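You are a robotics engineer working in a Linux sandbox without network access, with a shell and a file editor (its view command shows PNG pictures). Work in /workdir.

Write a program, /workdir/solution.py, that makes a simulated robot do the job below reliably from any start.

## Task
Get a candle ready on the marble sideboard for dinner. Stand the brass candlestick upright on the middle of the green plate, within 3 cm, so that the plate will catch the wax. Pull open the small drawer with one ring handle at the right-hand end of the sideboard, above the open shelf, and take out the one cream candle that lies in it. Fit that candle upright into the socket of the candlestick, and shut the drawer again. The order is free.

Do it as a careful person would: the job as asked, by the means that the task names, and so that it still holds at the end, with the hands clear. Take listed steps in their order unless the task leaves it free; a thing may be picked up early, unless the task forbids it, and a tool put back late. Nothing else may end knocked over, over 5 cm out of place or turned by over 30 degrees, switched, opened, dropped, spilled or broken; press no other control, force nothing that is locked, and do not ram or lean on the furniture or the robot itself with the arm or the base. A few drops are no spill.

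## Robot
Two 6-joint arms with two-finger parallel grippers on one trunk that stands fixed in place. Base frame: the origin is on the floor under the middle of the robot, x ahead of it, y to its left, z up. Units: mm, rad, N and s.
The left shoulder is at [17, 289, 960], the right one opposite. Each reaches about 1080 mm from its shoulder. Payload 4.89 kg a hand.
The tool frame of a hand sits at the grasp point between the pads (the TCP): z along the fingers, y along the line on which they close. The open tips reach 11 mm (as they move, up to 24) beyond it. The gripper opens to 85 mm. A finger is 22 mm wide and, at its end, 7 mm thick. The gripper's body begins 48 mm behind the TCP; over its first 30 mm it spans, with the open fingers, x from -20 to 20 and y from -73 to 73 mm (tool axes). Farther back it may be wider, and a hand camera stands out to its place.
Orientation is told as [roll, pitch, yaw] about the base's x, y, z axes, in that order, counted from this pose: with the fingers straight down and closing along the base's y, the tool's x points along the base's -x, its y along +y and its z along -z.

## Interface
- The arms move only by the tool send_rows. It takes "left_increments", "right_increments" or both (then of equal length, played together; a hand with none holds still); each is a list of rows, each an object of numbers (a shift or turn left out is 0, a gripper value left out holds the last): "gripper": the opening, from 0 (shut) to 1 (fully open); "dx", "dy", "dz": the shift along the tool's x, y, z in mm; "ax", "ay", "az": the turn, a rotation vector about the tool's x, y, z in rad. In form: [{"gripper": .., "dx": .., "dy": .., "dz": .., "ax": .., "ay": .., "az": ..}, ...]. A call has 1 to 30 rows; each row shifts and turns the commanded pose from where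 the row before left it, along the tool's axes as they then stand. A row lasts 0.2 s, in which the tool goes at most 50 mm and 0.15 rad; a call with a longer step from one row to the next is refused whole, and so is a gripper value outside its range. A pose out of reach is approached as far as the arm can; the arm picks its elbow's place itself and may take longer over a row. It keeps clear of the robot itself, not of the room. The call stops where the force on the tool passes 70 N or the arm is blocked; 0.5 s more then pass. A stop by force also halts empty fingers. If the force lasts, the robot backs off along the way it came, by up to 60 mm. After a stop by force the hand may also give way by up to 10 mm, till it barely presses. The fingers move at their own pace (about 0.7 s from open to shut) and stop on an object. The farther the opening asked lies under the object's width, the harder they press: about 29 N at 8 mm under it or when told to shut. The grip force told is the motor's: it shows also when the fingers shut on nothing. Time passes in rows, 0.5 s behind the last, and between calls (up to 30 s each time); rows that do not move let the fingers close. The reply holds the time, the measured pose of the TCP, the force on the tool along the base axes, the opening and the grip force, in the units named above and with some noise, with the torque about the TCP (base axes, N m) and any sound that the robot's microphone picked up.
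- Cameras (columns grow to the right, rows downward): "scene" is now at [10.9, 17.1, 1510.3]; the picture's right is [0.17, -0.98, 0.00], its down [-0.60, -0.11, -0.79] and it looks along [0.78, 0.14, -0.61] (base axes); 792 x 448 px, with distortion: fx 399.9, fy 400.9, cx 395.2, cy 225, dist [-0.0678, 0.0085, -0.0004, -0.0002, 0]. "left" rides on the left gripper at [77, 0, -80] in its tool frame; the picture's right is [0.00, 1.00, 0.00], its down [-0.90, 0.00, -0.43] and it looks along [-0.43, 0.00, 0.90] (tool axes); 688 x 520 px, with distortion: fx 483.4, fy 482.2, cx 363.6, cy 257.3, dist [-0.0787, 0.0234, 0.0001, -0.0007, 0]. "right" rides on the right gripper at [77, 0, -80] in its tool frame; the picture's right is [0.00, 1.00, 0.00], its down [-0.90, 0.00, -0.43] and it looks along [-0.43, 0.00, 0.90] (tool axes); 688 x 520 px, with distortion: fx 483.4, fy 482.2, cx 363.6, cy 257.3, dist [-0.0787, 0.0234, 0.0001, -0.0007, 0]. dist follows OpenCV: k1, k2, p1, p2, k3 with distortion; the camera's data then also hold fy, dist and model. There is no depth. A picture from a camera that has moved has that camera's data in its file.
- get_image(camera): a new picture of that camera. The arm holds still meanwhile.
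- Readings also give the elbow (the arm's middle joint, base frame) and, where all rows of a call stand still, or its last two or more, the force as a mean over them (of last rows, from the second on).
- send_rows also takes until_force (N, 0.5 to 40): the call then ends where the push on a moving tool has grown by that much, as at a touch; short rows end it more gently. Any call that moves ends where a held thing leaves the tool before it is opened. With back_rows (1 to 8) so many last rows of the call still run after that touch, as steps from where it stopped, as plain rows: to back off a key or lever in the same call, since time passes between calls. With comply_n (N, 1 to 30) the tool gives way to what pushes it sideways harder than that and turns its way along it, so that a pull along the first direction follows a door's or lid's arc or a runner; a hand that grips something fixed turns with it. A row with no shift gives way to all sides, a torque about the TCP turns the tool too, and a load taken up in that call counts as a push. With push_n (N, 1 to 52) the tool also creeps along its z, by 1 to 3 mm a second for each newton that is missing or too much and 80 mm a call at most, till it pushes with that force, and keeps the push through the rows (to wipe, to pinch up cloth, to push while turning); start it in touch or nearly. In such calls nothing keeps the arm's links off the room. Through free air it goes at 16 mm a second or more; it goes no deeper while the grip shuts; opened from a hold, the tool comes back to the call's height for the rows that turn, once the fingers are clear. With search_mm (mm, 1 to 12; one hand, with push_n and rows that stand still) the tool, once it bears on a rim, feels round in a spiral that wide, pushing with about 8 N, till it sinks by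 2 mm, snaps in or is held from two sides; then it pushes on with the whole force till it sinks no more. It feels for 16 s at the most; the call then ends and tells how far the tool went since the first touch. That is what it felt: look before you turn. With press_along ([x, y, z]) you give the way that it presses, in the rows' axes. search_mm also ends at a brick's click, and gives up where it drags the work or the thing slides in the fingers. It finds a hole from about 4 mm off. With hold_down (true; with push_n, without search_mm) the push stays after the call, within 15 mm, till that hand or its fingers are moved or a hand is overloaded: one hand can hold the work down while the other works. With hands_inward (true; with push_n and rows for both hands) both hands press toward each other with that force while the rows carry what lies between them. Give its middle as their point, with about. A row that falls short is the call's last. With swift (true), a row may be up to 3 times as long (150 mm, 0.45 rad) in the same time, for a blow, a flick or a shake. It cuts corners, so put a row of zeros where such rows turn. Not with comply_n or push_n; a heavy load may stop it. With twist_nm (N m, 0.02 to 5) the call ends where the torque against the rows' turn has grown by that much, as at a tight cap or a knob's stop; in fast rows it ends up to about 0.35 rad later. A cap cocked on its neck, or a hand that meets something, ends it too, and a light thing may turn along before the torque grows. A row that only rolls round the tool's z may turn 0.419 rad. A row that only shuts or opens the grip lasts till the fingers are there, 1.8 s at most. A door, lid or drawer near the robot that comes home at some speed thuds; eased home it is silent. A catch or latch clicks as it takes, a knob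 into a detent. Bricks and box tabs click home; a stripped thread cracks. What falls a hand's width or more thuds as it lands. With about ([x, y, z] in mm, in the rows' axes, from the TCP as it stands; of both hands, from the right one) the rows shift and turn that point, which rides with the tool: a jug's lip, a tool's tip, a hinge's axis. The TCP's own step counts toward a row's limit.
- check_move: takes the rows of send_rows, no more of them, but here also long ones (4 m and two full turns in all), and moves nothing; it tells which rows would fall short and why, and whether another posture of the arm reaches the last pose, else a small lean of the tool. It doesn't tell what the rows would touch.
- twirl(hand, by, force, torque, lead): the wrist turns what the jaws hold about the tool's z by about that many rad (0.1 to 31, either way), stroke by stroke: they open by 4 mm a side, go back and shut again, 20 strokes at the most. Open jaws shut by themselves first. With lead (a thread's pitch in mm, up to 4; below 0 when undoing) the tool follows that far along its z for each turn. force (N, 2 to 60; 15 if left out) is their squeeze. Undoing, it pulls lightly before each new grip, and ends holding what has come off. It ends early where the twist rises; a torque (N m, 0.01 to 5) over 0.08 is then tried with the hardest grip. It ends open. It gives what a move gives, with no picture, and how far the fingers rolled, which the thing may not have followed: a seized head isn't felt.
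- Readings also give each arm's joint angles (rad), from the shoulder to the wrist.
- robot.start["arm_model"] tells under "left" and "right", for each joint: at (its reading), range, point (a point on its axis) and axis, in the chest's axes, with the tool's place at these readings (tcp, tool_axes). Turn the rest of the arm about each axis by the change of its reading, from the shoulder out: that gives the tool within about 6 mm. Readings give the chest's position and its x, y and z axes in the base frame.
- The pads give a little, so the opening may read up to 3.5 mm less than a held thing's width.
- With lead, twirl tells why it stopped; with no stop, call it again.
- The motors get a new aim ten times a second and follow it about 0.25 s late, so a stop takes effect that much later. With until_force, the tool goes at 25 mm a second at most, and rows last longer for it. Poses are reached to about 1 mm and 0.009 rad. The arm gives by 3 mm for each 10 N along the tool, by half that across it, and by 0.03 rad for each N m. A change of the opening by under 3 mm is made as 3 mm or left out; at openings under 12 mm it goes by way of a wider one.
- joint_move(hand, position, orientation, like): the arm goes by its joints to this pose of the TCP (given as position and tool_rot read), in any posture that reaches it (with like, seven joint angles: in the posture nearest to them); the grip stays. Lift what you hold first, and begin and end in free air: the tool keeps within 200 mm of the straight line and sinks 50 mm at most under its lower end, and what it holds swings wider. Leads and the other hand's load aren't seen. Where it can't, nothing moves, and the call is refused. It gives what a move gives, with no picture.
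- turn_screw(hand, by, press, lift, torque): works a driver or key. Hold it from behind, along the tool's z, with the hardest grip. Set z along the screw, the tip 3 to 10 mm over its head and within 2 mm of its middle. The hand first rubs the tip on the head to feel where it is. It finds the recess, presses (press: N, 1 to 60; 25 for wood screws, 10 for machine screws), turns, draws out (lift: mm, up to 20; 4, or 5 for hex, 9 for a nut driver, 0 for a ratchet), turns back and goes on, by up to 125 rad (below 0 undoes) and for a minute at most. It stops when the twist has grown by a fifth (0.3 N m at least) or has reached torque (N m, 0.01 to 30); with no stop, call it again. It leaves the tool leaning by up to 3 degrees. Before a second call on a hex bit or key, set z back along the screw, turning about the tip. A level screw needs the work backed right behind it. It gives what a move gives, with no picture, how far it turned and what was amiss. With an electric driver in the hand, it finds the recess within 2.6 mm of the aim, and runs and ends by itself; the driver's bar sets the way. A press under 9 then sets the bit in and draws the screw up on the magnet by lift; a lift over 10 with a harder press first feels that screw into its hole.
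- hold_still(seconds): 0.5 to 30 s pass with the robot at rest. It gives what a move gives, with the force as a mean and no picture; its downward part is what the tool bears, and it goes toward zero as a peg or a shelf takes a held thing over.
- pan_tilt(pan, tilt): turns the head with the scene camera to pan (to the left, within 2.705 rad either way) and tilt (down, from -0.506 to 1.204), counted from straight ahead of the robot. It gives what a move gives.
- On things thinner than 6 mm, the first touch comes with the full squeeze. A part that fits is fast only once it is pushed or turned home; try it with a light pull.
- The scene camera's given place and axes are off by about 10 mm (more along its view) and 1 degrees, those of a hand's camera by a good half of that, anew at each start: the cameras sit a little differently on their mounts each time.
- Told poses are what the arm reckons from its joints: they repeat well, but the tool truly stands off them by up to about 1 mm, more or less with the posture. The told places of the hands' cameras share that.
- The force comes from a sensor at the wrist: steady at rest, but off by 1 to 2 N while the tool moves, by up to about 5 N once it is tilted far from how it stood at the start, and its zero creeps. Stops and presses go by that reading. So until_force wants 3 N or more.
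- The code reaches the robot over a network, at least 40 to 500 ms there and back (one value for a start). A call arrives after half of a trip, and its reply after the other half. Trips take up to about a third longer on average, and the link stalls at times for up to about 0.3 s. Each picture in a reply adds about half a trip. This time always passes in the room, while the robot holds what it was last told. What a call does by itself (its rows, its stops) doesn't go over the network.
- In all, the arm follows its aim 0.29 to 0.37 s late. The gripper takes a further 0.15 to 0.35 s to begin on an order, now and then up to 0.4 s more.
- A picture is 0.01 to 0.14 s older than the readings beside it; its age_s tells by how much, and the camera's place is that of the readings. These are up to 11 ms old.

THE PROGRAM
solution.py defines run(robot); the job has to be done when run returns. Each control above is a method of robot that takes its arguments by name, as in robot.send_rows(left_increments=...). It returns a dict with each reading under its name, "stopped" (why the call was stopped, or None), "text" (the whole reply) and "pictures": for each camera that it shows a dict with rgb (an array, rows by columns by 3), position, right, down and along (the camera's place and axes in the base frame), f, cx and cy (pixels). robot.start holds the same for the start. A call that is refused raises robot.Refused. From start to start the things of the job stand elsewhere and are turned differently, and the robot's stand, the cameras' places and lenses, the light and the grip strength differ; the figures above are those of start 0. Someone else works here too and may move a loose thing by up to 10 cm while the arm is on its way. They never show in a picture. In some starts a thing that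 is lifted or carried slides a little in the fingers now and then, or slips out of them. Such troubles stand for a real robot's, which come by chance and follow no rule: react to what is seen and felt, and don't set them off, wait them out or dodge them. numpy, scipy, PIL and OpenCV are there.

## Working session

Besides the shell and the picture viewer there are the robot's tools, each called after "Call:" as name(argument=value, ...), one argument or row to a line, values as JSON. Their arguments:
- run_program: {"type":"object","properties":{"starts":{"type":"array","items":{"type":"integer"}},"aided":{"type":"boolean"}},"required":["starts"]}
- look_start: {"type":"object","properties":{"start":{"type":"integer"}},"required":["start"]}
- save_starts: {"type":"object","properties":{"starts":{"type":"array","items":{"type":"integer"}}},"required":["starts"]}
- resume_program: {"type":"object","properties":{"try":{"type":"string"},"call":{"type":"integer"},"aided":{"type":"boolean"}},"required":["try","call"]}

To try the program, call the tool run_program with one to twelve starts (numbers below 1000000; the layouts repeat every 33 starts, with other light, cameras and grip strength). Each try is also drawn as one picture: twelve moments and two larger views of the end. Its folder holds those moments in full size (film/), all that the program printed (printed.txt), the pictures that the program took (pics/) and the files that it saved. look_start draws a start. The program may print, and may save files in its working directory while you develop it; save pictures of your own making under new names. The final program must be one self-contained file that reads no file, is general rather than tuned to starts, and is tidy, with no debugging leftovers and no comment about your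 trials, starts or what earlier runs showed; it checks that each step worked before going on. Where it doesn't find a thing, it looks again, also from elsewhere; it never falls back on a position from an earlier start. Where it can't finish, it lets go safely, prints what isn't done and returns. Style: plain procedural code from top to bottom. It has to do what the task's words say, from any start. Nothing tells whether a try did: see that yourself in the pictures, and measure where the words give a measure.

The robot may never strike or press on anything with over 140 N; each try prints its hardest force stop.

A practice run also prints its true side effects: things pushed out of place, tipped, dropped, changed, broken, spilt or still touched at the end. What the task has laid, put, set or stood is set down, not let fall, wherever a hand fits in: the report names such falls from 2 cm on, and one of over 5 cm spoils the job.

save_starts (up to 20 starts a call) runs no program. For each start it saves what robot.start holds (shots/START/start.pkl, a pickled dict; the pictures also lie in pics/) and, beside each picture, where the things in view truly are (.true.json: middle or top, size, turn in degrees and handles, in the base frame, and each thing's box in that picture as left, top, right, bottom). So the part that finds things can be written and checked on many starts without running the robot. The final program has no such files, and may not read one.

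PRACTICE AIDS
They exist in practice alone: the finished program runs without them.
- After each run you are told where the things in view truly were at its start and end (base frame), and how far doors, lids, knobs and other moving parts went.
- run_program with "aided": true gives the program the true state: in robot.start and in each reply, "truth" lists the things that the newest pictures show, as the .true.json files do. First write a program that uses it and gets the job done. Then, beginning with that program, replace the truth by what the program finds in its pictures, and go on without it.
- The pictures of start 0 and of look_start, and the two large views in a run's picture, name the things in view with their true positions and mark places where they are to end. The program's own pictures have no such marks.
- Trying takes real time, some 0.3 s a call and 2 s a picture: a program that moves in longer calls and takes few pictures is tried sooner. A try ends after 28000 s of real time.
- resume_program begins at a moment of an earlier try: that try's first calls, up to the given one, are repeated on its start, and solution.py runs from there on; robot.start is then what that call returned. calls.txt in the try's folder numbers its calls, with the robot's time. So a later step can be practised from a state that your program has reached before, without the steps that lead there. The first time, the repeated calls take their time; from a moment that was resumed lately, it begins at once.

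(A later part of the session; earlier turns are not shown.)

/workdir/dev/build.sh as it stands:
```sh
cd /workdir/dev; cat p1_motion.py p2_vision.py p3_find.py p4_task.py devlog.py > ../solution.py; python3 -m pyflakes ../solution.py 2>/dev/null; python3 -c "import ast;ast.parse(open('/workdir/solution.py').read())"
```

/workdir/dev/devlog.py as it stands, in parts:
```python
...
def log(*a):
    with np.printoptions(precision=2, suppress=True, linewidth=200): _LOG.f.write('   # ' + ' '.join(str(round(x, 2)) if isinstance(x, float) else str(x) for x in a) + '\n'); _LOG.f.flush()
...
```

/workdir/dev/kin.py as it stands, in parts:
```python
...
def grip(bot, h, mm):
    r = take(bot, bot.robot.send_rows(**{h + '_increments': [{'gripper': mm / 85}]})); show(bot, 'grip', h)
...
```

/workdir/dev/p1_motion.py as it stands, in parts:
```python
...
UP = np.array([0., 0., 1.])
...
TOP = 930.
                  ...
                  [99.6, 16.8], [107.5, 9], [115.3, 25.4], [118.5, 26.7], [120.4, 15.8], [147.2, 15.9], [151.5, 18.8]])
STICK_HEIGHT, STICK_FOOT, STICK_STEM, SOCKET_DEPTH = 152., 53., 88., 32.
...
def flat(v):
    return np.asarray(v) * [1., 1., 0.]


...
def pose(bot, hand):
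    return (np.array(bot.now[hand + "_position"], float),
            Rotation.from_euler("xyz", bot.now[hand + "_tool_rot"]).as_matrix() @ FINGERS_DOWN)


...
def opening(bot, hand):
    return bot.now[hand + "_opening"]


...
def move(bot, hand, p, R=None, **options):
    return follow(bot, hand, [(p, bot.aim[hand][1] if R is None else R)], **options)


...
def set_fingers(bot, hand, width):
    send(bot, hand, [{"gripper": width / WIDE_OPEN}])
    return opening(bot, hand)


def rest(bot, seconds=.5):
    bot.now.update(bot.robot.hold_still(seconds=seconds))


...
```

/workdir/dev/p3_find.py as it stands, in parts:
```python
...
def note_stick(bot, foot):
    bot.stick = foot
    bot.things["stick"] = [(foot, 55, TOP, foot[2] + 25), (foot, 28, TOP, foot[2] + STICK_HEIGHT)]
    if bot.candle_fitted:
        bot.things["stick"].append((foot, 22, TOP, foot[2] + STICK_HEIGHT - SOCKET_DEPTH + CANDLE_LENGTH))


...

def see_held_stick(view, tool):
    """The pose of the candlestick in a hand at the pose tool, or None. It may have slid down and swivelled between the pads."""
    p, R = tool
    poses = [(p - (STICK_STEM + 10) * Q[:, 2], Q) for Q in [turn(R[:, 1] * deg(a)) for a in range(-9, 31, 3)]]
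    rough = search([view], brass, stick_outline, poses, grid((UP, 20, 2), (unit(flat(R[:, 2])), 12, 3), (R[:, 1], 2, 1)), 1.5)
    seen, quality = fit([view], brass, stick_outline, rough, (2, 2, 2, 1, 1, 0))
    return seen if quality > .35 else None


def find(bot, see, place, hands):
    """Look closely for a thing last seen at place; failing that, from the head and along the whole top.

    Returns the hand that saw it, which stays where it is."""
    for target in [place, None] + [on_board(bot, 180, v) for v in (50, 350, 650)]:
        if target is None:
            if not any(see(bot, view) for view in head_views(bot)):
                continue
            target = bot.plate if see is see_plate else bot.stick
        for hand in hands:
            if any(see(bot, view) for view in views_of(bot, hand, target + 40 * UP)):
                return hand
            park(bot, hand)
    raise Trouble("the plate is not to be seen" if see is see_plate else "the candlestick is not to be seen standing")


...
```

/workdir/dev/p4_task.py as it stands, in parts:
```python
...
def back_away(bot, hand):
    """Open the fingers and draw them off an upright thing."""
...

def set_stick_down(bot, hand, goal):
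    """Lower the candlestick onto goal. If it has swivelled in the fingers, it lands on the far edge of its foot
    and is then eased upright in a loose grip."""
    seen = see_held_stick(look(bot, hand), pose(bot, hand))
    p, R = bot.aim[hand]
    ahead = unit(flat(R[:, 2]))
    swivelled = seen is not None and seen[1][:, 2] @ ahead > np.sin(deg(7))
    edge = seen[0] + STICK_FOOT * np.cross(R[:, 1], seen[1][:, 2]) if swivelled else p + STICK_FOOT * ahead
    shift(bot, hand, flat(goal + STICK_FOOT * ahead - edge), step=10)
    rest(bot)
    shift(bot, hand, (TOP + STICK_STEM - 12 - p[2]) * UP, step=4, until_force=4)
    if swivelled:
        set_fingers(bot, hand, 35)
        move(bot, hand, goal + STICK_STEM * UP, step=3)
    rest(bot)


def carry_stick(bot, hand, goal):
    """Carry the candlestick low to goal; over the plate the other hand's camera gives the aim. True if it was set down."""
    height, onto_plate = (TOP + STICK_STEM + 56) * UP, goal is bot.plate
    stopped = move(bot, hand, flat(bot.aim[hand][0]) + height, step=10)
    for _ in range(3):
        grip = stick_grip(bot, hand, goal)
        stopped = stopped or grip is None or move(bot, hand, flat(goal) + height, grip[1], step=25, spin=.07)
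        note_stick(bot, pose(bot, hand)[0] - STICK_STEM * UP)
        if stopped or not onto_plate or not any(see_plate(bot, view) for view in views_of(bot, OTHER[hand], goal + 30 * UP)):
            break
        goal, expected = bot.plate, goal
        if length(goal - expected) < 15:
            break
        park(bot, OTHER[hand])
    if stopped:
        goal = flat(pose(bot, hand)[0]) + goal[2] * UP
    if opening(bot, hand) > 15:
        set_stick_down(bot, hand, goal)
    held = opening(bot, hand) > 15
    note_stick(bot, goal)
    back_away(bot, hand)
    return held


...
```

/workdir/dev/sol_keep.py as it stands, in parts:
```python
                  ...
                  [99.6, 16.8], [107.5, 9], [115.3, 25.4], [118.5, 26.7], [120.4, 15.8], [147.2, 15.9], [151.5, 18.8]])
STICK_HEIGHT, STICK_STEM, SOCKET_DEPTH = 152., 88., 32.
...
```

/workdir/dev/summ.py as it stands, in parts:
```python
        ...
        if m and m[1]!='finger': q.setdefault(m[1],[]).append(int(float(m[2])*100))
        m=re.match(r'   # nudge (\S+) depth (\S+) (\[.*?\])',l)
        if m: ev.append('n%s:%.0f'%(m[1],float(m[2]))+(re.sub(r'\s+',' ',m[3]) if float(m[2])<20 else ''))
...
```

```bash
cd /workdir/dev; python3 - <<'E'
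s=open('p3_find.py').read()
a=s.index('def see_held_stick('); b=s.index('def find(bot')
s=s[:a]+s[b:]
open('p3_find.py','w').write(s)
s=open('p1_motion.py').read()
s=s.replace("STICK_HEIGHT, STICK_FOOT, STICK_STEM, SOCKET_DEPTH = 152., 53., 88., 32.","STICK_HEIGHT, STICK_STEM, SOCKET_DEPTH = 152., 88., 32.")
open('p1_motion.py','w').write(s)
s=open('p4_task.py').read()
a=s.index('def set_stick_down('); b=s.index('def carry_stick(')
s=s[:a]+'''def set_stick_down(bot, hand, goal):
    """Lower the candlestick onto goal. If it has slid and swivelled in the fingers, it touches early,
    on the edge of its foot, and is then eased upright in a loose grip."""
    move(bot, hand, flat(goal) + bot.aim[hand][0][2] * UP, step=10)
    rest(bot)
    move(bot, hand, flat(goal) + (TOP + STICK_STEM - 12) * UP, step=4, until_force=4)
    rest(bot)
    held = opening(bot, hand) > 15
    if held and pose(bot, hand)[0][2] > goal[2] + STICK_STEM + 6:
        log('EARLY', pose(bot, hand)[0][2] - goal[2] - STICK_STEM)
        set_fingers(bot, hand, 35)
        move(bot, hand, goal + STICK_STEM * UP, step=3)
    return held


'''+s[b:]
s=s.replace('''    if opening(bot, hand) > 15:
        set_stick_down(bot, hand, goal)
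    held = opening(bot, hand) > 15
    note_stick(bot, goal)
    back_away(bot, hand)
    return held
''','''    set_down = opening(bot, hand) > 15 and set_stick_down(bot, hand, goal)
    note_stick(bot, goal)
    back_away(bot, hand)
    return set_down
''')
open('p4_task.py','w').write(s)
s=open('summ.py').read()
s=s.replace("        m=re.match(r'   # nudge","        if 'EARLY' in l: ev.append(l.strip())\n        m=re.match(r'   # nudge")
open('summ.py','w').write(s)
E
sh build.sh
```

```text
(no output)
```

Call:
run_program(
  starts=[8,9,10,11,12,13,14,23],
  aided=true,
)

```text
start 8: the program ran to its end; ended at 292 s after 127 calls; force stops 0; side effects: none; picture: runs/015_start8/film.png
truly, at the start (base frame, mm): candle drawer middle [984.0, -195.0, 818.0], slid to 0.0 (shut 0.0, open 400.0); brass candlestick middle [936.0, 338.0, 1006.0], turned 173.0 degrees; side plate top [830.0, -46.0, 936.0], turned -170.0 degrees
truly, at the end (base frame, mm): candle drawer middle [984.0, -195.0, 818.0], slid to -0.0 (shut 0.0, open 400.0); brass candlestick middle [830.0, -45.0, 1012.0], turned 153.0 degrees; side plate top [830.0, -46.0, 936.0], turned -170.0 degrees; spare candle middle [830.0, -46.0, 1234.0], turned 131.0 degrees; candlestick socket top [830.0, -45.0, 1056.0], turned 153.0 degrees
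truly, parts that move: candle drawer slides from 0 (shut) to 400 (open) mm: 0 at the start, 0 to 384 on the way, -0 at the end; candle drawer ring turns from 0 (shut) to 120 (open) degrees: 0 at the start, 0 to 77.9 on the way, 1.6 at the end; silver drawer ring turns from 0 (shut) to 120 (open) degrees: 0 at the start, 0 to 0 on the way, 0 at the end; drawer key turns from 0 (shut) to 90 (open) degrees: -0 at the start, -0 to -0 on the way, -0 at the end; silver drawer slides from 0 (shut) to 400 (open) mm: 0 at the start, 0 to 0 on the way, 0 at the end
The candle stands ready on the plate and the drawer is shut.

start 9: the program ran to its end; ended at 288 s after 134 calls; force stops 0; side effects: none; picture: runs/015_start9/film.png
truly, at the start (base frame, mm): candle drawer middle [984.0, -145.0, 818.0], slid to 0.0 (shut 0.0, open 400.0); brass candlestick middle [878.0, 168.0, 1006.0], turned 62.0 degrees; side plate top [909.0, -73.0, 936.0], turned 79.0 degrees; candlestick socket top [878.0, 168.0, 1050.0], turned 62.0 degrees
truly, at the end (base frame, mm): candle drawer middle [984.0, -145.0, 818.0], slid to 0.0 (shut 0.0, open 400.0); brass candlestick middle [878.0, 168.0, 1006.0], turned 62.0 degrees; side plate top [909.0, -73.0, 936.0], turned 79.0 degrees; candlestick socket top [878.0, 168.0, 1050.0], turned 62.0 degrees
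truly, parts that move: candle drawer slides from 0 (shut) to 400 (open) mm: 0 at the start, 0 to 0 on the way, 0 at the end; candle drawer ring turns from 0 (shut) to 120 (open) degrees: 0 at the start, 0 to 0 on the way, 0 at the end; silver drawer ring turns from 0 (shut) to 120 (open) degrees: 0 at the start, 0 to 0 on the way, 0 at the end
Stopped, as the candlestick would not come to stand on the middle of the plate. Not done: stand the candlestick on the plate; open the drawer; fit the candle; shut the drawer; check that the candlestick is on the middle of the plate.

start 10: the program ran to its end; ended at 269 s after 121 calls; force stops 0; side effects: none; picture: runs/015_start10/film.png
truly, at the start (base frame, mm): candle drawer middle [984.0, -195.0, 818.0], slid to 0.0 (shut 0.0, open 400.0); brass candlestick middle [872.0, 295.0, 1006.0], turned -18.0 degrees; side plate top [898.0, 11.0, 936.0], turned 16.0 degrees
truly, at the end (base frame, mm): candle drawer middle [984.0, -195.0, 818.0], slid to -0.0 (shut 0.0, open 400.0); brass candlestick middle [899.0, 11.0, 1012.0], turned -36.0 degrees; side plate top [898.0, 11.0, 936.0], turned 16.0 degrees; spare candle middle [899.0, 11.0, 1234.0], turned 132.0 degrees; candlestick socket top [899.0, 11.0, 1056.0], turned -36.0 degrees
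truly, parts that move: candle drawer slides from 0 (shut) to 400 (open) mm: 0 at the start, 0 to 382.5 on the way, -0 at the end; candle drawer ring turns from 0 (shut) to 120 (open) degrees: 0 at the start, 0 to 80.3 on the way, 1.6 at the end; silver drawer ring turns from 0 (shut) to 120 (open) degrees: 0 at the start, 0 to 0 on the way, 0 at the end; drawer key turns from 0 (shut) to 90 (open) degrees: -0 at the start, -0 to -0 on the way, -0 at the end; silver drawer slides from 0 (shut) to 400 (open) mm: 0 at the start, 0 to 0 on the way, 0 at the end
The candle stands ready on the plate and the drawer is shut.

start 11: the program ran to its end; ended at 289 s after 121 calls; force stops 0; side effects: none; picture: runs/015_start11/film.png
truly, at the start (base frame, mm): candle drawer middle [934.0, -145.0, 818.0], slid to 0.0 (shut 0.0, open 400.0); brass candlestick middle [772.0, 231.0, 1006.0], turned 101.0 degrees; side plate top [895.0, 25.0, 936.0], turned 178.0 degrees; candlestick socket top [772.0, 231.0, 1050.0], turned 101.0 degrees
truly, at the end (base frame, mm): candle drawer middle [934.0, -145.0, 818.0], slid to -0.0 (shut 0.0, open 400.0); brass candlestick middle [897.0, 27.0, 1012.0], turned 91.0 degrees; side plate top [895.0, 25.0, 936.0], turned 178.0 degrees; spare candle middle [897.0, 28.0, 1234.0], turned 134.0 degrees; candlestick socket top [897.0, 27.0, 1056.0], turned 91.0 degrees
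truly, parts that move: candle drawer slides from 0 (shut) to 400 (open) mm: 0 at the start, 0 to 382.4 on the way, -0 at the end; candle drawer ring turns from 0 (shut) to 120 (open) degrees: 0 at the start, 0 to 78.3 on the way, 1.5 at the end; silver drawer ring turns from 0 (shut) to 120 (open) degrees: 0 at the start, 0 to 0 on the way, 0 at the end; drawer key turns from 0 (shut) to 90 (open) degrees: -0 at the start, -0 to -0 on the way, -0 at the end
The candle stands ready on the plate and the drawer is shut.

start 12: the program ran to its end; ended at 304 s after 135 calls; force stops 0; side effects: none; picture: runs/015_start12/film.png
truly, at the start (base frame, mm): candle drawer middle [984.0, -245.0, 818.0], slid to 0.0 (shut 0.0, open 400.0); brass candlestick middle [929.0, 294.0, 1006.0], turned -179.0 degrees; side plate top [918.0, -8.0, 936.0], turned 86.0 degrees
truly, at the end (base frame, mm): candle drawer middle [984.0, -245.0, 818.0], slid to -0.0 (shut 0.0, open 400.0); brass candlestick middle [922.0, -7.0, 1012.0], turned 160.0 degrees; side plate top [918.0, -8.0, 936.0], turned 86.0 degrees; spare candle middle [921.0, -8.0, 1234.0], turned 131.0 degrees; candlestick socket top [922.0, -7.0, 1056.0], turned 160.0 degrees
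truly, parts that move: candle drawer slides from 0 (shut) to 400 (open) mm: 0 at the start, 0 to 384.3 on the way, -0 at the end; candle drawer ring turns from 0 (shut) to 120 (open) degrees: 0 at the start, 0 to 74.2 on the way, 1.6 at the end; silver drawer ring turns from 0 (shut) to 120 (open) degrees: 0 at the start, 0 to 0 on the way, 0 at the end; drawer key turns from 0 (shut) to 90 (open) degrees: -0 at the start, -0 to -0 on the way, -0 at the end; silver drawer slides from 0 (shut) to 400 (open) mm: 0 at the start, 0 to 0 on the way, 0 at the end
The candle stands ready on the plate and the drawer is shut.

start 13: the program ran to its end; ended at 295 s after 127 calls; force stops 0; side effects: none; picture: runs/015_start13/film.png
truly, at the start (base frame, mm): candle drawer middle [1034.0, -145.0, 818.0], slid to 0.0 (shut 0.0, open 400.0); brass candlestick middle [1012.0, 251.0, 1006.0], turned 1.0 degrees; side plate top [964.0, -59.0, 936.0], turned -128.0 degrees; candlestick socket top [1012.0, 251.0, 1050.0], turned 1.0 degrees
truly, at the end (base frame, mm): candle drawer middle [1034.0, -145.0, 818.0], slid to -0.0 (shut 0.0, open 400.0); brass candlestick middle [965.0, -58.0, 1012.0], turned -20.0 degrees; side plate top [964.0, -59.0, 936.0], turned -128.0 degrees; spare candle middle [965.0, -58.0, 1234.0], turned 127.0 degrees; candlestick socket top [965.0, -58.0, 1056.0], turned -20.0 degrees
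truly, parts that move: candle drawer slides from 0 (shut) to 400 (open) mm: 0 at the start, 0 to 384 on the way, -0 at the end; candle drawer ring turns from 0 (shut) to 120 (open) degrees: 0 at the start, 0 to 81.2 on the way, 1.6 at the end; silver drawer ring turns from 0 (shut) to 120 (open) degrees: 0 at the start, 0 to 0 on the way, 0 at the end
The candle stands ready on the plate and the drawer is shut.

start 14: the program ran to its end; ended at 269 s after 114 calls; force stops 0; side effects: none; picture: runs/015_start14/film.png
truly, at the start (base frame, mm): candle drawer middle [934.0, -195.0, 818.0], slid to 0.0 (shut 0.0, open 400.0); brass candlestick middle [934.0, 183.0, 1006.0], turned 82.0 degrees; side plate top [907.0, -33.0, 936.0], turned -88.0 degrees; candlestick socket top [934.0, 183.0, 1050.0], turned 82.0 degrees
truly, at the end (base frame, mm): candle drawer middle [934.0, -195.0, 818.0], slid to -0.0 (shut 0.0, open 400.0); brass candlestick middle [906.0, -31.0, 1012.0], turned 68.0 degrees; side plate top [907.0, -33.0, 936.0], turned -88.0 degrees; spare candle middle [907.0, -31.0, 1234.0], turned 131.0 degrees; candlestick socket top [906.0, -31.0, 1056.0], turned 68.0 degrees
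truly, parts that move: candle drawer slides from 0 (shut) to 400 (open) mm: 0 at the start, 0 to 381.7 on the way, -0 at the end; candle drawer ring turns from 0 (shut) to 120 (open) degrees: 0 at the start, 0 to 75 on the way, 1.6 at the end; silver drawer ring turns from 0 (shut) to 120 (open) degrees: 0 at the start, 0 to 0 on the way, 0 at the end
The candle stands ready on the plate and the drawer is shut.

start 23: the program ran to its end; ended at 304 s after 123 calls; force stops 0; side effects: none; picture: runs/015_start23/film.png
truly, at the start (base frame, mm): candle drawer middle [798.0, 593.0, 818.0], slid to 0.0 (shut 0.0, open 400.0); brass candlestick middle [314.0, 863.0, 1006.0], turned 62.0 degrees; side plate top [602.0, 581.0, 936.0], turned -150.0 degrees; candlestick socket top [314.0, 863.0, 1050.0], turned 62.0 degrees
truly, at the end (base frame, mm): candle drawer middle [798.0, 593.0, 818.0], slid to -0.0 (shut 0.0, open 400.0); brass candlestick middle [600.0, 586.0, 1012.0], turned 5.0 degrees; side plate top [602.0, 581.0, 936.0], turned -150.0 degrees; spare candle middle [600.0, 586.0, 1234.0], turned 72.0 degrees; candlestick socket top [600.0, 586.0, 1056.0], turned 5.0 degrees; side plate middle [602.0, 581.0, 940.0], turned -150.0 degrees; candle drawer ring middle [634.0, 429.0, 833.0], turned to 1.7 degrees (shut 0.0, open 120.0); silver drawer ring middle [309.0, 755.0, 832.0], turned to 0.0 degrees (shut 0.0, open 120.0)
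truly, parts that move: candle drawer slides from 0 (shut) to 400 (open) mm: 0 at the start, 0 to 381.5 on the way, -0 at the end; candle drawer ring turns from 0 (shut) to 120 (open) degrees: 0 at the start, 0 to 79.7 on the way, 1.7 at the end; silver drawer ring turns from 0 (shut) to 120 (open) degrees: 0 at the start, 0 to 0 on the way, 0 at the end; drawer key turns from 0 (shut) to 90 (open) degrees: -0 at the start, -0 to -0 on the way, -0 at the end; silver drawer slides from 0 (shut) to 400 (open) mm: 0 at the start, 0 to 0 on the way, 0 at the end
The candle stands ready on the plate and the drawer is shut.
```

```bash
cd /workdir; ls; ls dev; ls runs | tail -30; wc -l dev/p*.py dev/devlog.py
```

```text
dev
pics
runs
shots
solution.py
start0
b1r.png
b2r.png
base.py
brief.sh
build.sh
data.py
devlog.py
e1.py
e2.py
e3.py
e4.py
e5.py
h1.py
harness.py
k1.py
k2.py
kin.py
lay.py
lib.py
m2.py
m3.py
meas.py
p1_motion.py
p2_vision.py
p3_find.py
p4_task.py
s.png
s2.png
sheet.py
sheet0.png
sheet1.png
sheet2.png
sol_keep.py
summ.py
t1.py
t10.py
t11.py
t12.py
t13.py
t2.py
t3.py
t4.py
t5.py
t6.py
t7.py
t8.py
t9.py
vis.py
007_start21
007_start3
007_start6
008_start1
008_start15
009_start1
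009_start15
009_start21
009_start4
009_start5
009_start7
010_start0
010_start21
011_start1
011_start15
011_start16
011_start18
011_start2
011_start5
012_start2
013_start2
014_start2
015_start10
015_start11
015_start12
015_start13
015_start14
015_start23
015_start8
015_start9
  372 dev/p1_motion.py
  228 dev/p2_vision.py
  197 dev/p3_find.py
  476 dev/p4_task.py
   36 dev/devlog.py
 1309 total
```

```bash
cd /workdir; cat dev/p1_motion.py
```

```text
"""Stand the candlestick on the plate, fetch the candle from the drawer, fit it and shut the drawer."""
from itertools import product
from types import SimpleNamespace as Record

import cv2
import numpy as np
from scipy.ndimage import gaussian_filter1d
from scipy.spatial.transform import Rotation

deg = np.radians
UP = np.array([0., 0., 1.])

# The robot (mm).
SIDE = {"left": -1., "right": 1.}
OTHER = {"left": "right", "right": "left"}
FINGERS_DOWN = np.diag([-1., 1., -1.])
UPPER_ARM, FOREARM, WRIST_SHIFT, WRIST_LINK, HAND_LENGTH = 425., 392., 134., 100., 242.
WIDE_OPEN, FINGER_TIP = 85., 11.
CAMERA_AT = np.array([77., 0., -80.])
CAMERA_AXES = np.array([[0., -.9012, -.4334], [1., 0., 0.], [0., -.4334, .9012]])
HAND_BALLS = np.array([[0, 0, -275, 45], [0, 0, -235, 48], [0, 0, -190, 45], [0, 0, -150, 43], [0, 0, -110, 43],
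                       [0, 45, -70, 30], [0, -45, -70, 30], [0, 0, -70, 30], [77, 0, -88, 27], [45, 0, -105, 27],
                       [0, 50, -30, 20], [0, -50, -30, 20], [0, 46, 3, 14], [0, -46, 3, 14]], float)
NO_LOAD = np.zeros((0, 4))
PARKED = np.array([-.5, -.6, 2.05, 1.45, 1.57, 0.])

# The sizes of the things (mm). Round things are given as (height, radius) along their axis.
TOP = 930.
SLAB, SLAB_FRONT, SLAB_END = 22., 5.5, 203.5
RING_HEIGHT, RING_RADIUS, RING_TUBE = 832., 24.5, 3.3
DRAWER_HALF_WIDTH, DRAWER_FLOOR, DRAWER_RIM, DRAWER_PULL = 170., 793., 880., 385.
PLATE_RADIUS, PLATE_RIM, PLATE_FLOOR = 99.5, 19., 6.
STICK = np.array([[0, 52], [5.8, 53.5], [10.3, 40], [21.9, 20.2], [33.8, 10.8], [44.8, 15.7], [55.7, 8.8], [89.3, 11.8],
                  [99.6, 16.8], [107.5, 9], [115.3, 25.4], [118.5, 26.7], [120.4, 15.8], [147.2, 15.9], [151.5, 18.8]])
STICK_HEIGHT, STICK_STEM, SOCKET_DEPTH = 152., 88., 32.
CANDLE = np.array([[0, 10.5], [3, 11.4], [30, 11.7], [40, 13.7], [112, 13.3], [182, 12.8], [252, 11.8], [328, 10.6],
                   [343, 8.4], [355, 4.4]])
CANDLE_LENGTH, CANDLE_MIDDLE, CANDLE_RADIUS = 356., 160., 13.
URNS = [(413., 265.), (413., 1050.)]


class Trouble(Exception):
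    """A step that could not be done."""


# ---------------------------------------------------------------- geometry

def unit(v):
    v = np.asarray(v, float)
    return v / np.maximum(np.linalg.norm(v, axis=-1, keepdims=True), 1e-12)


def length(v):
    return float(np.linalg.norm(v))


def flat(v):
    return np.asarray(v) * [1., 1., 0.]


def level(heading):
    return np.array([np.cos(heading), np.sin(heading), 0.])


def heading_of(v):
    return float(np.arctan2(v[1], v[0]))


def turn(vector):
    return Rotation.from_rotvec(vector).as_matrix()


def turn_vector(R):
    return Rotation.from_matrix(R).as_rotvec()


def turn_between(a, b):
    axis = np.cross(a, b)
    return turn(unit(axis) * np.arctan2(length(axis), a @ b))


def axes_at(heading):
    return np.column_stack([level(heading), np.cross(UP, level(heading)), UP])


def axes_along(z):
    return turn_between(UP, z)


def compose(a, b):
    """The pose b, given in the frame of the pose a."""
    return a[0] + a[1] @ b[0], a[1] @ b[1]


def inverse(a):
    return -a[1].T @ a[0], a[1].T


def hand_axes(heading, pitch):
    """Tool axes for fingers that point along heading and pitch below level, closing sideways."""
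    z = level(heading) * np.cos(pitch) - UP * np.sin(pitch)
    y = np.cross(UP, level(heading))
    return np.column_stack([np.cross(y, z), y, z])


def camera_pose(target, heading, pitch, distance):
    """The tool pose at which the hand's camera looks at target along heading and pitch below level."""
    R = hand_axes(heading, pitch + np.arcsin(-CAMERA_AXES[0, 2]))
    return target - R @ (CAMERA_AXES[:, 2] * distance + CAMERA_AT), R


# ---------------------------------------------------------------- the arms and the room

def joints_for(bot, hand, p, R):
    """Joint angles, elbow up, for one or many tool poses; NaN where they are out of reach."""
    s, p = SIDE[hand], np.atleast_2d(p)
    R = np.broadcast_to(R, (len(p), 3, 3))
    z = R[:, :, 2]
    wrist = p - HAND_LENGTH * z - bot.base[hand]
    with np.errstate(invalid="ignore"):
        swing = np.arctan2(wrist[:, 1], wrist[:, 0]) - np.arcsin(s * WRIST_SHIFT / np.hypot(wrist[:, 0], wrist[:, 1]))
        out = np.stack([np.cos(swing), np.sin(swing), 0 * swing], 1)
        bend = np.arccos(np.clip(s * (z * np.cross(UP, out)).sum(1), -1, 1))
        droop = np.arctan2(-(z * out).sum(1), -z[:, 2])
        link = out * np.cos(droop)[:, None] - UP * np.sin(droop)[:, None]
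        end = wrist - WRIST_LINK * link
        far, high = (end * out).sum(1), end[:, 2]
        elbow = np.arccos((far ** 2 + high ** 2 - UPPER_ARM ** 2 - FOREARM ** 2) / (2 * UPPER_ARM * FOREARM))
        lean = np.arctan2(far, high) - np.arctan2(FOREARM * np.sin(elbow), UPPER_ARM + FOREARM * np.cos(elbow))
        roll = s * np.arctan2((link * R[:, :, 1]).sum(1), -(link * R[:, :, 0]).sum(1))
    return np.stack([s * swing, lean, elbow, lean + elbow - droop, bend, roll], 1)


def arm_chain(bot, hand, q):
    """Tool places, tool axes and the corners of the arm for rows of joint angles."""
    s, q = SIDE[hand], np.atleast_2d(q)
    swing, lean, elbow, wrist, bend, roll = q.T[:, :, None]
    out = np.concatenate([np.cos(swing), s * np.sin(swing), 0 * swing], 1)
    inward = s * np.cross(UP, out)
    droop = lean + elbow - wrist
    upper = UPPER_ARM * (out * np.sin(lean) + UP * np.cos(lean))
    fore = FOREARM * (out * np.sin(lean + elbow) + UP * np.cos(lean + elbow))
    link = out * np.cos(droop) - UP * np.sin(droop)
    z = inward * np.cos(bend) - (UP * np.cos(droop) + out * np.sin(droop)) * np.sin(bend)
    x = -link * np.cos(roll) - s * np.cross(z, link) * np.sin(roll)
    shift = WRIST_SHIFT * inward
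    corners = bot.base[hand] + np.stack([shift, shift + upper, upper, upper + fore, upper + fore + shift,
                                         upper + fore + shift + WRIST_LINK * link], 1)
    return corners[:, -1] + HAND_LENGTH * z, np.stack([x, np.cross(z, x), z], 2), corners


def arm_balls(bot, hand, q):
    """Balls (middles, radii) that cover the arm, the hand and its load; the first nine are the upper arm."""
    p, R, corners = arm_chain(bot, hand, q)
    middles, radii = [], []
    for i, (count, first, last) in enumerate([(7, 65, 60), (2, 65, 65), (7, 58, 42), (3, 48, 45), (2, 45, 45)]):
        t = np.linspace(0, 1, count)[None, :, None]
        middles.append(corners[:, i, None] * (1 - t) + corners[:, i + 1, None] * t)
        radii.append(np.linspace(first, last, count))
    carried = np.vstack([HAND_BALLS, bot.load[hand]])
    middles.append(p[:, None] + np.einsum("nij,kj->nki", R, carried[:, :3]))
    return np.concatenate(middles, 1), np.concatenate(radii + [carried[:, 3]])


def box_distance(P, low, high):
    beyond = np.maximum(np.array(low) - P, P - np.array(high))
    return np.linalg.norm(np.maximum(beyond, 0), axis=-1) + np.minimum(beyond.max(-1), 0)


def post_distance(P, foot, radius, low, high):
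    beyond = np.stack([np.linalg.norm((P - foot)[..., :2], axis=-1) - radius,
                       np.maximum(low - P[..., 2], P[..., 2] - high)], -1)
    return np.linalg.norm(np.maximum(beyond, 0), axis=-1) + np.minimum(beyond.max(-1), 0)


def room_distance(bot, P, ignore=()):
    """How far points are from the furniture, the things on it and the robot's trunk."""
    gaps = [box_distance(P, (-130, -560, 730), (185, 560, 800)), post_distance(P, np.zeros(3), 110, 0, 800),
            post_distance(P, np.array([-90., 0, 0]), 30, 0, 1450), post_distance(P, np.array([-80., 0, 0]), 135, 1420, 1600)]
    if bot.board is not None:
        local = (P - bot.board[0]) @ bot.board[1]
        gaps += [box_distance(local, (0, -200, 0), (600, 3000, TOP + bot.clutter)), 540 - local[..., 0],
                 box_distance(local, (-500, -1200, 0), (600, -420, 1000))]
        if bot.drawer_out > 5 and "drawer" not in ignore:
            gaps.append(box_distance(local, (-bot.drawer_out, -DRAWER_HALF_WIDTH, 775), (0, DRAWER_HALF_WIDTH, DRAWER_RIM)))
    gaps += [post_distance(P, *post) for name, posts in bot.things.items() if name not in ignore for post in posts]
    return np.min(gaps, 0)


def clearance(bot, hand, q, ignore=()):
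    """The least gap round the arm for rows of joint angles; far below 0 where the joints can't take them."""
    q = np.atleast_2d(q)
    usable = ((q > bot.limits[hand][:, 0]) & (q < bot.limits[hand][:, 1])).all(1)
    P, radii = arm_balls(bot, hand, np.nan_to_num(q))
    gap = (room_distance(bot, P, ignore) - radii).min(1)
    others, other_radii = arm_balls(bot, OTHER[hand], joints(bot, OTHER[hand]))
    between = np.linalg.norm(P[:, :, None] - others[0], axis=-1) - radii[:, None] - other_radii
    own = np.linalg.norm(P[:, 17:, None] - P[:, None, :7], axis=-1) - radii[17:, None] - radii[:7]
    plinth = post_distance(P[:, 13:], bot.base[hand], 80, 800, 1030) - radii[13:]
    wrist_out = np.linalg.norm((P[:, 20] - bot.base[hand])[:, :2], axis=1) - WRIST_SHIFT - 20
    gap = np.min([gap, between.min((1, 2)) - 15, own.min((1, 2)) + 15, plinth.min(1), wrist_out], 0)
    return np.where(usable, gap, -1000.)


def joint_path(a, b):
    return np.linspace(a, b, int(np.abs(b - a).max() / .05) + 2)


def plan(bot, hand, goal):
    """Joint angles along a free way to goal: straight if that is free, else by one or two places between."""
    here = joints(bot, hand)
    here = np.clip(here, bot.limits[hand][:, 0] + 1e-3, bot.limits[hand][:, 1] - 1e-3)
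    ends = np.array([here, goal])
    end_gaps = clearance(bot, hand, ends)

    def free(a, b):
        path = joint_path(a, b)
        away = np.abs(path[:, None] - ends).max(2)
        needed = np.minimum(30., (end_gaps - 4 + 60 * away).min(1))
        return all((clearance(bot, hand, path[k::4]) >= needed[k::4]).all() for k in range(min(4, len(path))))

    if free(here, goal):
        return joint_path(here, goal)
    chance = np.random.default_rng(0)
    between = here + (goal - here) * chance.random((1500, 1))
    between += chance.normal(size=between.shape) * chance.uniform(.1, .7, (len(between), 1))
    between = between[clearance(bot, hand, between) > 45]
    between = between[np.argsort(np.linalg.norm(between - here, axis=1) + np.linalg.norm(between - goal, axis=1))]
    reached, reaching = [], []
    for via in between[:250]:
        first, last = free(here, via), free(via, goal)
        if first and last:
            return np.vstack([joint_path(here, via), joint_path(via, goal)[1:]])
        reached += [via] * first
        reaching += [via] * last
    for a, b in product(reached[:15], reaching[:15]):
        if free(a, b):
            return np.vstack([joint_path(here, a), joint_path(a, b)[1:], joint_path(b, goal)[1:]])
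    return None


# ---------------------------------------------------------------- moving

def connect(robot):
    """Everything that the program knows about the robot and the room."""
    start = robot.start
    bot = Record(robot=robot, now=dict(start), aim={}, base={}, limits={}, mount={}, mount_quality={}, load={}, way_back={},
                 things={}, board=None, clutter=STICK_HEIGHT, drawer_out=0., plate=None, stick=None, candle_fitted=False)
    for hand in SIDE:
        model = start["arm_model"][hand]
        bot.base[hand] = np.array(start["chest position"]) + np.array(model["point"][0]) @ np.array(start["chest axes"])
        limits = np.delete(np.array(model["range"]), 2, 0) + [.04, -.04]
        limits[2, 0], limits[4] = .2, (.3, 2.8)
        bot.limits[hand] = limits
        bot.aim[hand] = pose(bot, hand)
        bot.load[hand] = NO_LOAD
        bot.mount_quality[hand] = .68
    return bot


def pose(bot, hand):
    return (np.array(bot.now[hand + "_position"], float),
            Rotation.from_euler("xyz", bot.now[hand + "_tool_rot"]).as_matrix() @ FINGERS_DOWN)


def joints(bot, hand):
    return np.delete(np.array(bot.now[hand + "_joint angles"], float), 2)


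def opening(bot, hand):
    return bot.now[hand + "_opening"]


def force(bot, hand):
    return np.array(bot.now[hand + "_ft_force"], float)


def send(bot, hand, rows, **options):
    reply = bot.robot.send_rows(**{hand + "_increments": rows}, **options)
    bot.now.update(reply)
    return reply["stopped"]


def follow(bot, hand, poses, step=45., spin=.14, width=None, **options):
    """Move the tool along straight lines through poses. Returns why it stopped early, or None."""
    (p0, R0), rows, aims = bot.aim[hand], [], []
    for p1, R1 in poses:
        twist = turn_vector(R0.T @ R1)
        count = max(1, int(np.ceil(max(length(p1 - p0) / step, length(twist) / spin))))
        for i in range(count):
            shift = (R0 @ turn(twist * i / count)).T @ (p1 - p0)
            rows.append(dict(zip(("dx", "dy", "dz", "ax", "ay", "az"), (np.r_[shift, twist] / count).tolist())))
            aims.append((p0 + (p1 - p0) * (i + 1) / count, R0 @ turn(twist * (i + 1) / count)))
        p0, R0 = p1, R1
    if width is not None:
        rows[0]["gripper"] = width / WIDE_OPEN
    for first in range(0, len(rows), 30):
        stopped = send(bot, hand, rows[first:first + 30], **options)
        p, R = bot.aim[hand] = aims[first:first + 30][-1]
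        reached, axes = pose(bot, hand)
        if stopped or length(reached - p) > 6 or length(turn_vector(R.T @ axes)) > .04:
            bot.aim[hand] = reached, axes
        if stopped or length(reached - p) > 15:
            return stopped or "fell short"
    return None


def move(bot, hand, p, R=None, **options):
    return follow(bot, hand, [(p, bot.aim[hand][1] if R is None else R)], **options)


def shift(bot, hand, by, **options):
    return move(bot, hand, bot.aim[hand][0] + by, **options)


def set_fingers(bot, hand, width):
    send(bot, hand, [{"gripper": width / WIDE_OPEN}])
    return opening(bot, hand)


def rest(bot, seconds=.5):
    bot.now.update(bot.robot.hold_still(seconds=seconds))


def travel(bot, hand, p, R, step=45., spin=.14, **options):
    """Go to a pose by a planned free way. Returns why it didn't get there, or None."""
    goal = joints_for(bot, hand, p, R)[0]
    path = plan(bot, hand, goal) if clearance(bot, hand, goal)[0] > -100 else None
    if path is None:
        return "no free way"
    places, axes, _ = arm_chain(bot, hand, path)
    poses, last = [], 0
    for i in range(1, len(path) - 1):
        if length(places[i + 1] - places[last]) > step or length(turn_vector(axes[last].T @ axes[i + 1])) > spin:
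            poses.append((places[i], axes[i]))
            last = i
    return follow(bot, hand, poses + [(p, R)], step, spin, **options)


def line_clearance(bot, hand, poses, ignore=()):
    """The least gap along straight lines through poses."""
    places, axes = [poses[0][0]], [poses[0][1]]
    for (p0, R0), (p1, R1) in zip(poses, poses[1:]):
        twist = turn_vector(R0.T @ R1)
        for t in np.linspace(0, 1, int(max(length(p1 - p0) / 25, length(twist) / .1)) + 2)[1:]:
            places.append(p0 + (p1 - p0) * t)
            axes.append(R0 @ turn(twist * t))
    q = joints_for(bot, hand, np.array(places), np.array(axes))
    if len(q) > 1 and not np.abs(np.diff(q, axis=0)).max() < .6:
        return -1000.
    return float(clearance(bot, hand, q, ignore).min())



def park(bot, hand):
    """Fold the arm back, out of the way and out of the head's view."""
    places, axes, _ = arm_chain(bot, hand, PARKED)
    if length(pose(bot, hand)[0] - places[0]) > 10:
        stopped = travel(bot, hand, places[0], axes[0], width=WIDE_OPEN)
        if stopped:
            raise Trouble(f"the {hand} arm could not draw back: {stopped}")


def steer(bot, hand, point, goal):
    """Bring a point that rides with the tool to goal, as nearly as the arm can."""
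    for gain in (1., .7, .5, .5, .5, .5):
        rest(bot)
        p, R = pose(bot, hand)
        miss = goal - p - R @ point
        log('miss', miss)
        if length(flat(miss)) < .45 and abs(miss[2]) < 1.2 or shift(bot, hand, gain * miss, step=10):
            return
```

```bash
cd /workdir; cat dev/p2_vision.py
```

```text
# ---------------------------------------------------------------- measuring in pictures

def make_view(picture, mount=None):
    """A picture with its lens and place. mount is the camera's shift and turn away from its told place."""
    at = np.array(picture["position"], float)
    axes = Rotation.from_matrix(np.column_stack([picture["right"], picture["down"], picture["along"]])).as_matrix()
    if mount is not None:
        at, axes = compose((at, axes), mount)
    return Record(rgb=picture["rgb"].astype(np.float32), at=at, axes=axes, dist=[float(k) for k in picture["dist"]],
                  focal=(float(picture["f"]), float(picture["fy"])), centre=(float(picture["cx"]), float(picture["cy"])))


def project(view, P):
    """The pixels at which points appear."""
    across, down, depth = (view.axes.T @ (P - view.at).reshape(-1, 3).T).astype(np.float32)
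    x, y = across / np.maximum(depth, .1), down / np.maximum(depth, .1)
    k1, k2, p1, p2, k3 = view.dist
    r2 = np.minimum(x * x + y * y, 3.)
    bulge = 1 + r2 * (k1 + r2 * (k2 + r2 * k3)) + 2 * (p1 * y + p2 * x)
    pixels = [(x * bulge + p2 * r2) * view.focal[0] + view.centre[0], (y * bulge + p1 * r2) * view.focal[1] + view.centre[1]]
    return np.clip(np.stack(pixels, -1), -9999, 9999).reshape(P.shape[:-1] + (2,))


def in_picture(view, P, margin=4):
    pixels = project(view, P)
    return ((pixels > margin) & (pixels < np.array(view.rgb.shape[1::-1]) - 1 - margin)).all(-1)


def sample(view, image, P, border=cv2.BORDER_REPLICATE):
    """The image at a table of points."""
    return cv2.remap(image, project(view, P), None, cv2.INTER_LINEAR, borderMode=border, borderValue=np.nan)


def brass(rgb):
    return np.clip(((rgb[..., 0] - rgb[..., 2]) / (rgb.sum(-1) + 30) - .1) / .25, 0, 1)


def green(rgb):
    return np.clip((rgb[..., 1] - rgb[..., 0]) / (rgb.sum(-1) + 30) / .14, 0, 1)


def pale(rgb):
    return np.log(np.maximum(2 * rgb[..., 2] - rgb[..., 0], 0) + 50)


def bright(rgb):
    return np.log(rgb.mean(-1) + 25)


def dark(rgb):
    return -bright(rgb)


def straight_outline(view, p, R, edges):
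    """Points and outward normals along edges (from, to, outward, count), given in the axes R at p."""
    points, normals = [], []
    for a, b, outward, count in edges:
        P = p + np.linspace(a, b, count) @ R.T
        N = unit(np.cross(P - view.at, P[-1] - P[0]))
        points.append(P)
        normals.append(N * np.sign(N @ R @ outward)[:, None])
    return np.concatenate(points), np.concatenate(normals)


def circle_outline(view, middle, R, radius, angles):
    """Points and outward normals on a circle round the third of the axes R."""
    outward = np.outer(np.cos(angles), R[:, 0]) + np.outer(np.sin(angles), R[:, 1])
    P = middle + radius * outward
    N = unit(np.cross(P - view.at, np.cross(R[:, 2], outward)))
    return P, N * np.sign((N * outward).sum(1))[:, None]


def round_outline(view, foot, axis, profile, count):
    """Points and outward normals on the silhouette of a turned thing."""
    heights, radii = profile.T
    eye_height = (view.at - foot) @ axis
    toward = view.at - foot - eye_height * axis
    slopes = np.diff(radii) / np.diff(heights)
    grazing = np.arccos(np.clip((radii[:-1] + slopes * (eye_height - heights[:-1])) / length(toward), -1, 1))
    ends = np.pi * np.array([eye_height < heights[0], eye_height > heights[-1]])
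    corners = np.stack([heights.repeat(2), radii.repeat(2), np.r_[ends[0], grazing.repeat(2), ends[1]]], 1)
    steps = np.diff(corners, axis=0)
    way = np.r_[0, np.cumsum(np.sqrt(steps[:, 0] ** 2 + steps[:, 1] ** 2 + (corners[1:, 1] * steps[:, 2]) ** 2) + 1e-6)]
    along = (np.arange(count) + .5) / count * way[-1] + [[0], [1e-3]]
    h, r, angle = (np.interp(along, way, column)[..., None] for column in corners.T)
    points, normals = [], []
    for side in (-1, 1):
        P, ahead = foot + h * axis + r * (np.cos(angle) * unit(toward) + side * np.sin(angle) * np.cross(axis, unit(toward)))
        points.append(P)
        normals.append(side * unit(np.cross(P - view.at, ahead - P)))
    P, N = np.concatenate(points), np.concatenate(normals)
    probes = (P + 1.5 * N - foot)[:, None] + unit(P - view.at)[:, None] * np.linspace(-200, 200, 161)[:, None]
    probe_heights = probes @ axis
    probe_radii = np.linalg.norm(probes - probe_heights[..., None] * axis, axis=-1)
    clear = (probe_radii > np.interp(probe_heights, heights, radii, 0, 0)).all(1)
    return P[clear], N[clear]


def finger_outline(view, p, R):
    edges = []
    for s in (-1, 1):
        inner, tip = s * WIDE_OPEN / 2, FINGER_TIP
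        edges += [((-11, inner, tip - 22), (-11, inner, tip - 7), (0, -s, 0), 12),
                  ((-5, inner, tip), (5, inner, tip), (0, -s, 0), 10),
                  ((9.3, inner + s, tip - 1.3), (9.3, inner + 5.5 * s, tip - 1.3), (0, 0, 1), 8),
                  ((11, inner + 1.3 * s, tip - 33), (11, inner + 1.3 * s, tip - 7), (0, s, 0), 12),
                  ((11, inner + 6.5 * s, tip - 33), (11, inner + 6.5 * s, tip - 17), (0, -s, 0), 8),
                  ((11, inner + 2 * s, tip - 37.5), (11, inner + 6 * s, tip - 37.5), (0, 0, 1), 4)]
    return straight_outline(view, p, R, edges)


def slab_outline(view, p, R):
    end = TOP - SLAB * ((view.at - p) @ R[:, 1] < -SLAB_END)
    front = TOP - SLAB * ((view.at - p) @ R[:, 0] < 0)
    return straight_outline(view, p, R, [((-SLAB_FRONT, 15 - SLAB_END, front), (-SLAB_FRONT, 700, front), (-1, 0, 0), 60),
                                         ((15, -SLAB_END, end), (450, -SLAB_END, end), (0, -1, 0), 36)])


def ring_outline(view, p, R):
    angles = np.linspace(.5, 2 * np.pi - .5, 44)
    P, N = circle_outline(view, p, R[:, [2, 1, 0]], RING_RADIUS, angles)
    return np.vstack([P + RING_TUBE * N, P - RING_TUBE * N]), np.vstack([N, -N])


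def plate_outline(view, p, R):
    return circle_outline(view, p + PLATE_RIM * R[:, 2], R, PLATE_RADIUS, np.linspace(0, 2 * np.pi, 90, endpoint=False))


def stick_outline(view, p, R):
    return round_outline(view, p, R[:, 2], STICK, 120)


def candle_outline(view, p, R):
    return round_outline(view, p, R[:, 2], CANDLE, 120)


def candle_part_outline(view, p, R, low, high):
    P, N = round_outline(view, p, R[:, 2], CANDLE, 300)
    heights = (P - p) @ R[:, 2]
    return P[(heights > low) & (heights < high)], N[(heights > low) & (heights < high)]


def butt_outline(view, p, R):
    return candle_part_outline(view, p, R, -1, 115)


def fitted_outline(view, p, R):
    return candle_part_outline(view, p, R, SOCKET_DEPTH + 2, 250)


def grid(*spans):
    """All sums of whole steps along directions; a span is (direction, reach, step)."""
    lines = [np.outer(np.arange(-(reach // step), reach // step + 1) * step, way) for way, reach, step in spans]
    return np.array([np.sum(parts, 0) for parts in product(*lines)])


def search(views, kind, outline, poses, shifts, gap):
    """The pose, among poses moved by shifts, at which the outline has the most of kind inside and the least outside."""
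    images, best = [kind(cv2.GaussianBlur(view.rgb, (0, 0), 1.)) for view in views], (-np.inf, None)
    for p, R in poses:
        scores = np.zeros(len(shifts))
        for view, image in zip(views, images):
            P, N = outline(view, p, R)
            every = 1 + len(P) // 90
            inside, outside = (sample(view, image, shifts[:, None] + (P + side * gap * N)[::every], cv2.BORDER_CONSTANT)
                               for side in (-1, 1))
            scores += np.nan_to_num(np.clip(inside - outside, -.8, .8)).mean(1)
        if scores.max() > best[0]:
            best = scores.max(), (p + shifts[scores.argmax()], R)
    return best[1]


def edge_offsets(view, kind, P, N, reach, finest=.4):
    """For each outline point: how many pixels outward the edge lies, how clear it is, and a pixel's size there."""
    pixel = np.maximum(1 / np.linalg.norm(project(view, P + N) - project(view, P), axis=1), finest)
    offsets = np.arange(-reach - 2.5, reach + 2.6, .5)
    colours = sample(view, view.rgb, P[:, None] + N[:, None] * (pixel[:, None] * offsets)[..., None])
    slope = np.linalg.norm(gaussian_filter1d(colours, 1.6, axis=1, order=1), axis=2)[:, 4:-4]
    likeness = kind(gaussian_filter1d(colours, 1.6, axis=1))
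    score = slope * np.clip((likeness[:, :-8] - likeness[:, 8:]) / .25, .1, 1)
    rows, peak = np.arange(len(P)), score[:, 1:-1].argmax(1) + 1
    before, at, after = (slope[rows, peak + k] for k in (-1, 0, 1))
    fraction = np.clip(.5 * (after - before) / np.maximum(2 * at - before - after, 1e-6), -1, 1)
    return offsets[peak + 4] + .5 * fraction, np.clip(score[rows, peak] / 4, 0, 1), pixel


def fit(views, kind, outline, pose, slack, reaches=(8, 4, 2.5), finest=.4):
    """Move an outline onto the edges in the views. slack is its freedom along and round its own axes (mm, degrees).

    Returns the pose and the share of the outline in sight that lies on a clear edge."""
    (p0, R0), slack = pose, np.r_[slack[:3], deg(slack[3:])]
    p, R, x = p0, R0, np.zeros(6)
    for reach in reaches:
        parts = []
        for view in views:
            P, N = outline(view, p, R)
            seen = in_picture(view, P)
            if seen.sum() < 15:
                return pose, 0.
            offsets, weights, pixel = edge_offsets(view, kind, P[seen], N[seen], reach, finest)
            leverage = np.hstack([N @ R0, np.cross(P - p, N) @ R0])[seen] * slack / pixel[:, None]
            parts.append((leverage, offsets, weights))
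        leverage, offsets, weights = map(np.concatenate, zip(*parts))
        step = np.zeros(6)
        for scale in np.geomspace(reach, max(.7, reach / 5), 6):
            trust = weights / (1 + ((offsets - leverage @ step) / scale) ** 2) ** 2
            step = np.linalg.solve(leverage.T @ (leverage * trust[:, None]) + np.eye(6), leverage.T @ (trust * offsets) - x)
        x = x + step
        p, R = p0 + R0 @ (x * slack)[:3], R0 @ turn((x * slack)[3:])
    return (p, R), float(np.mean((np.abs(offsets - leverage @ step) < 1.3) & (weights > .5)))


def corrected(view, seen, true):
    """The view with its camera moved so that a thing that it shows at the pose seen comes to lie at the pose true."""
    at, axes = compose(compose(true, inverse(seen)), (view.at, view.axes))
    return Record(**{**vars(view), "at": at, "axes": axes})


def camera_mount(picture):
    """How a hand's camera sits off its told place, from the open fingers in its picture; and how sure that is."""
    view = make_view(picture)
    tool = compose((view.at, view.axes), inverse((CAMERA_AT, CAMERA_AXES)))
    rough = search([view], dark, finger_outline, [tool], grid(*[(way, 18, 1.5) for way in view.axes.T]), 1.2)
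    seen, quality = fit([view], dark, finger_outline, rough, (8, 8, 8, .6, .6, .6), (8, 4, 2.5, 2.5), finest=0)
    better = corrected(view, seen, tool)
    return compose(inverse((view.at, view.axes)), (better.at, better.axes)), quality
```

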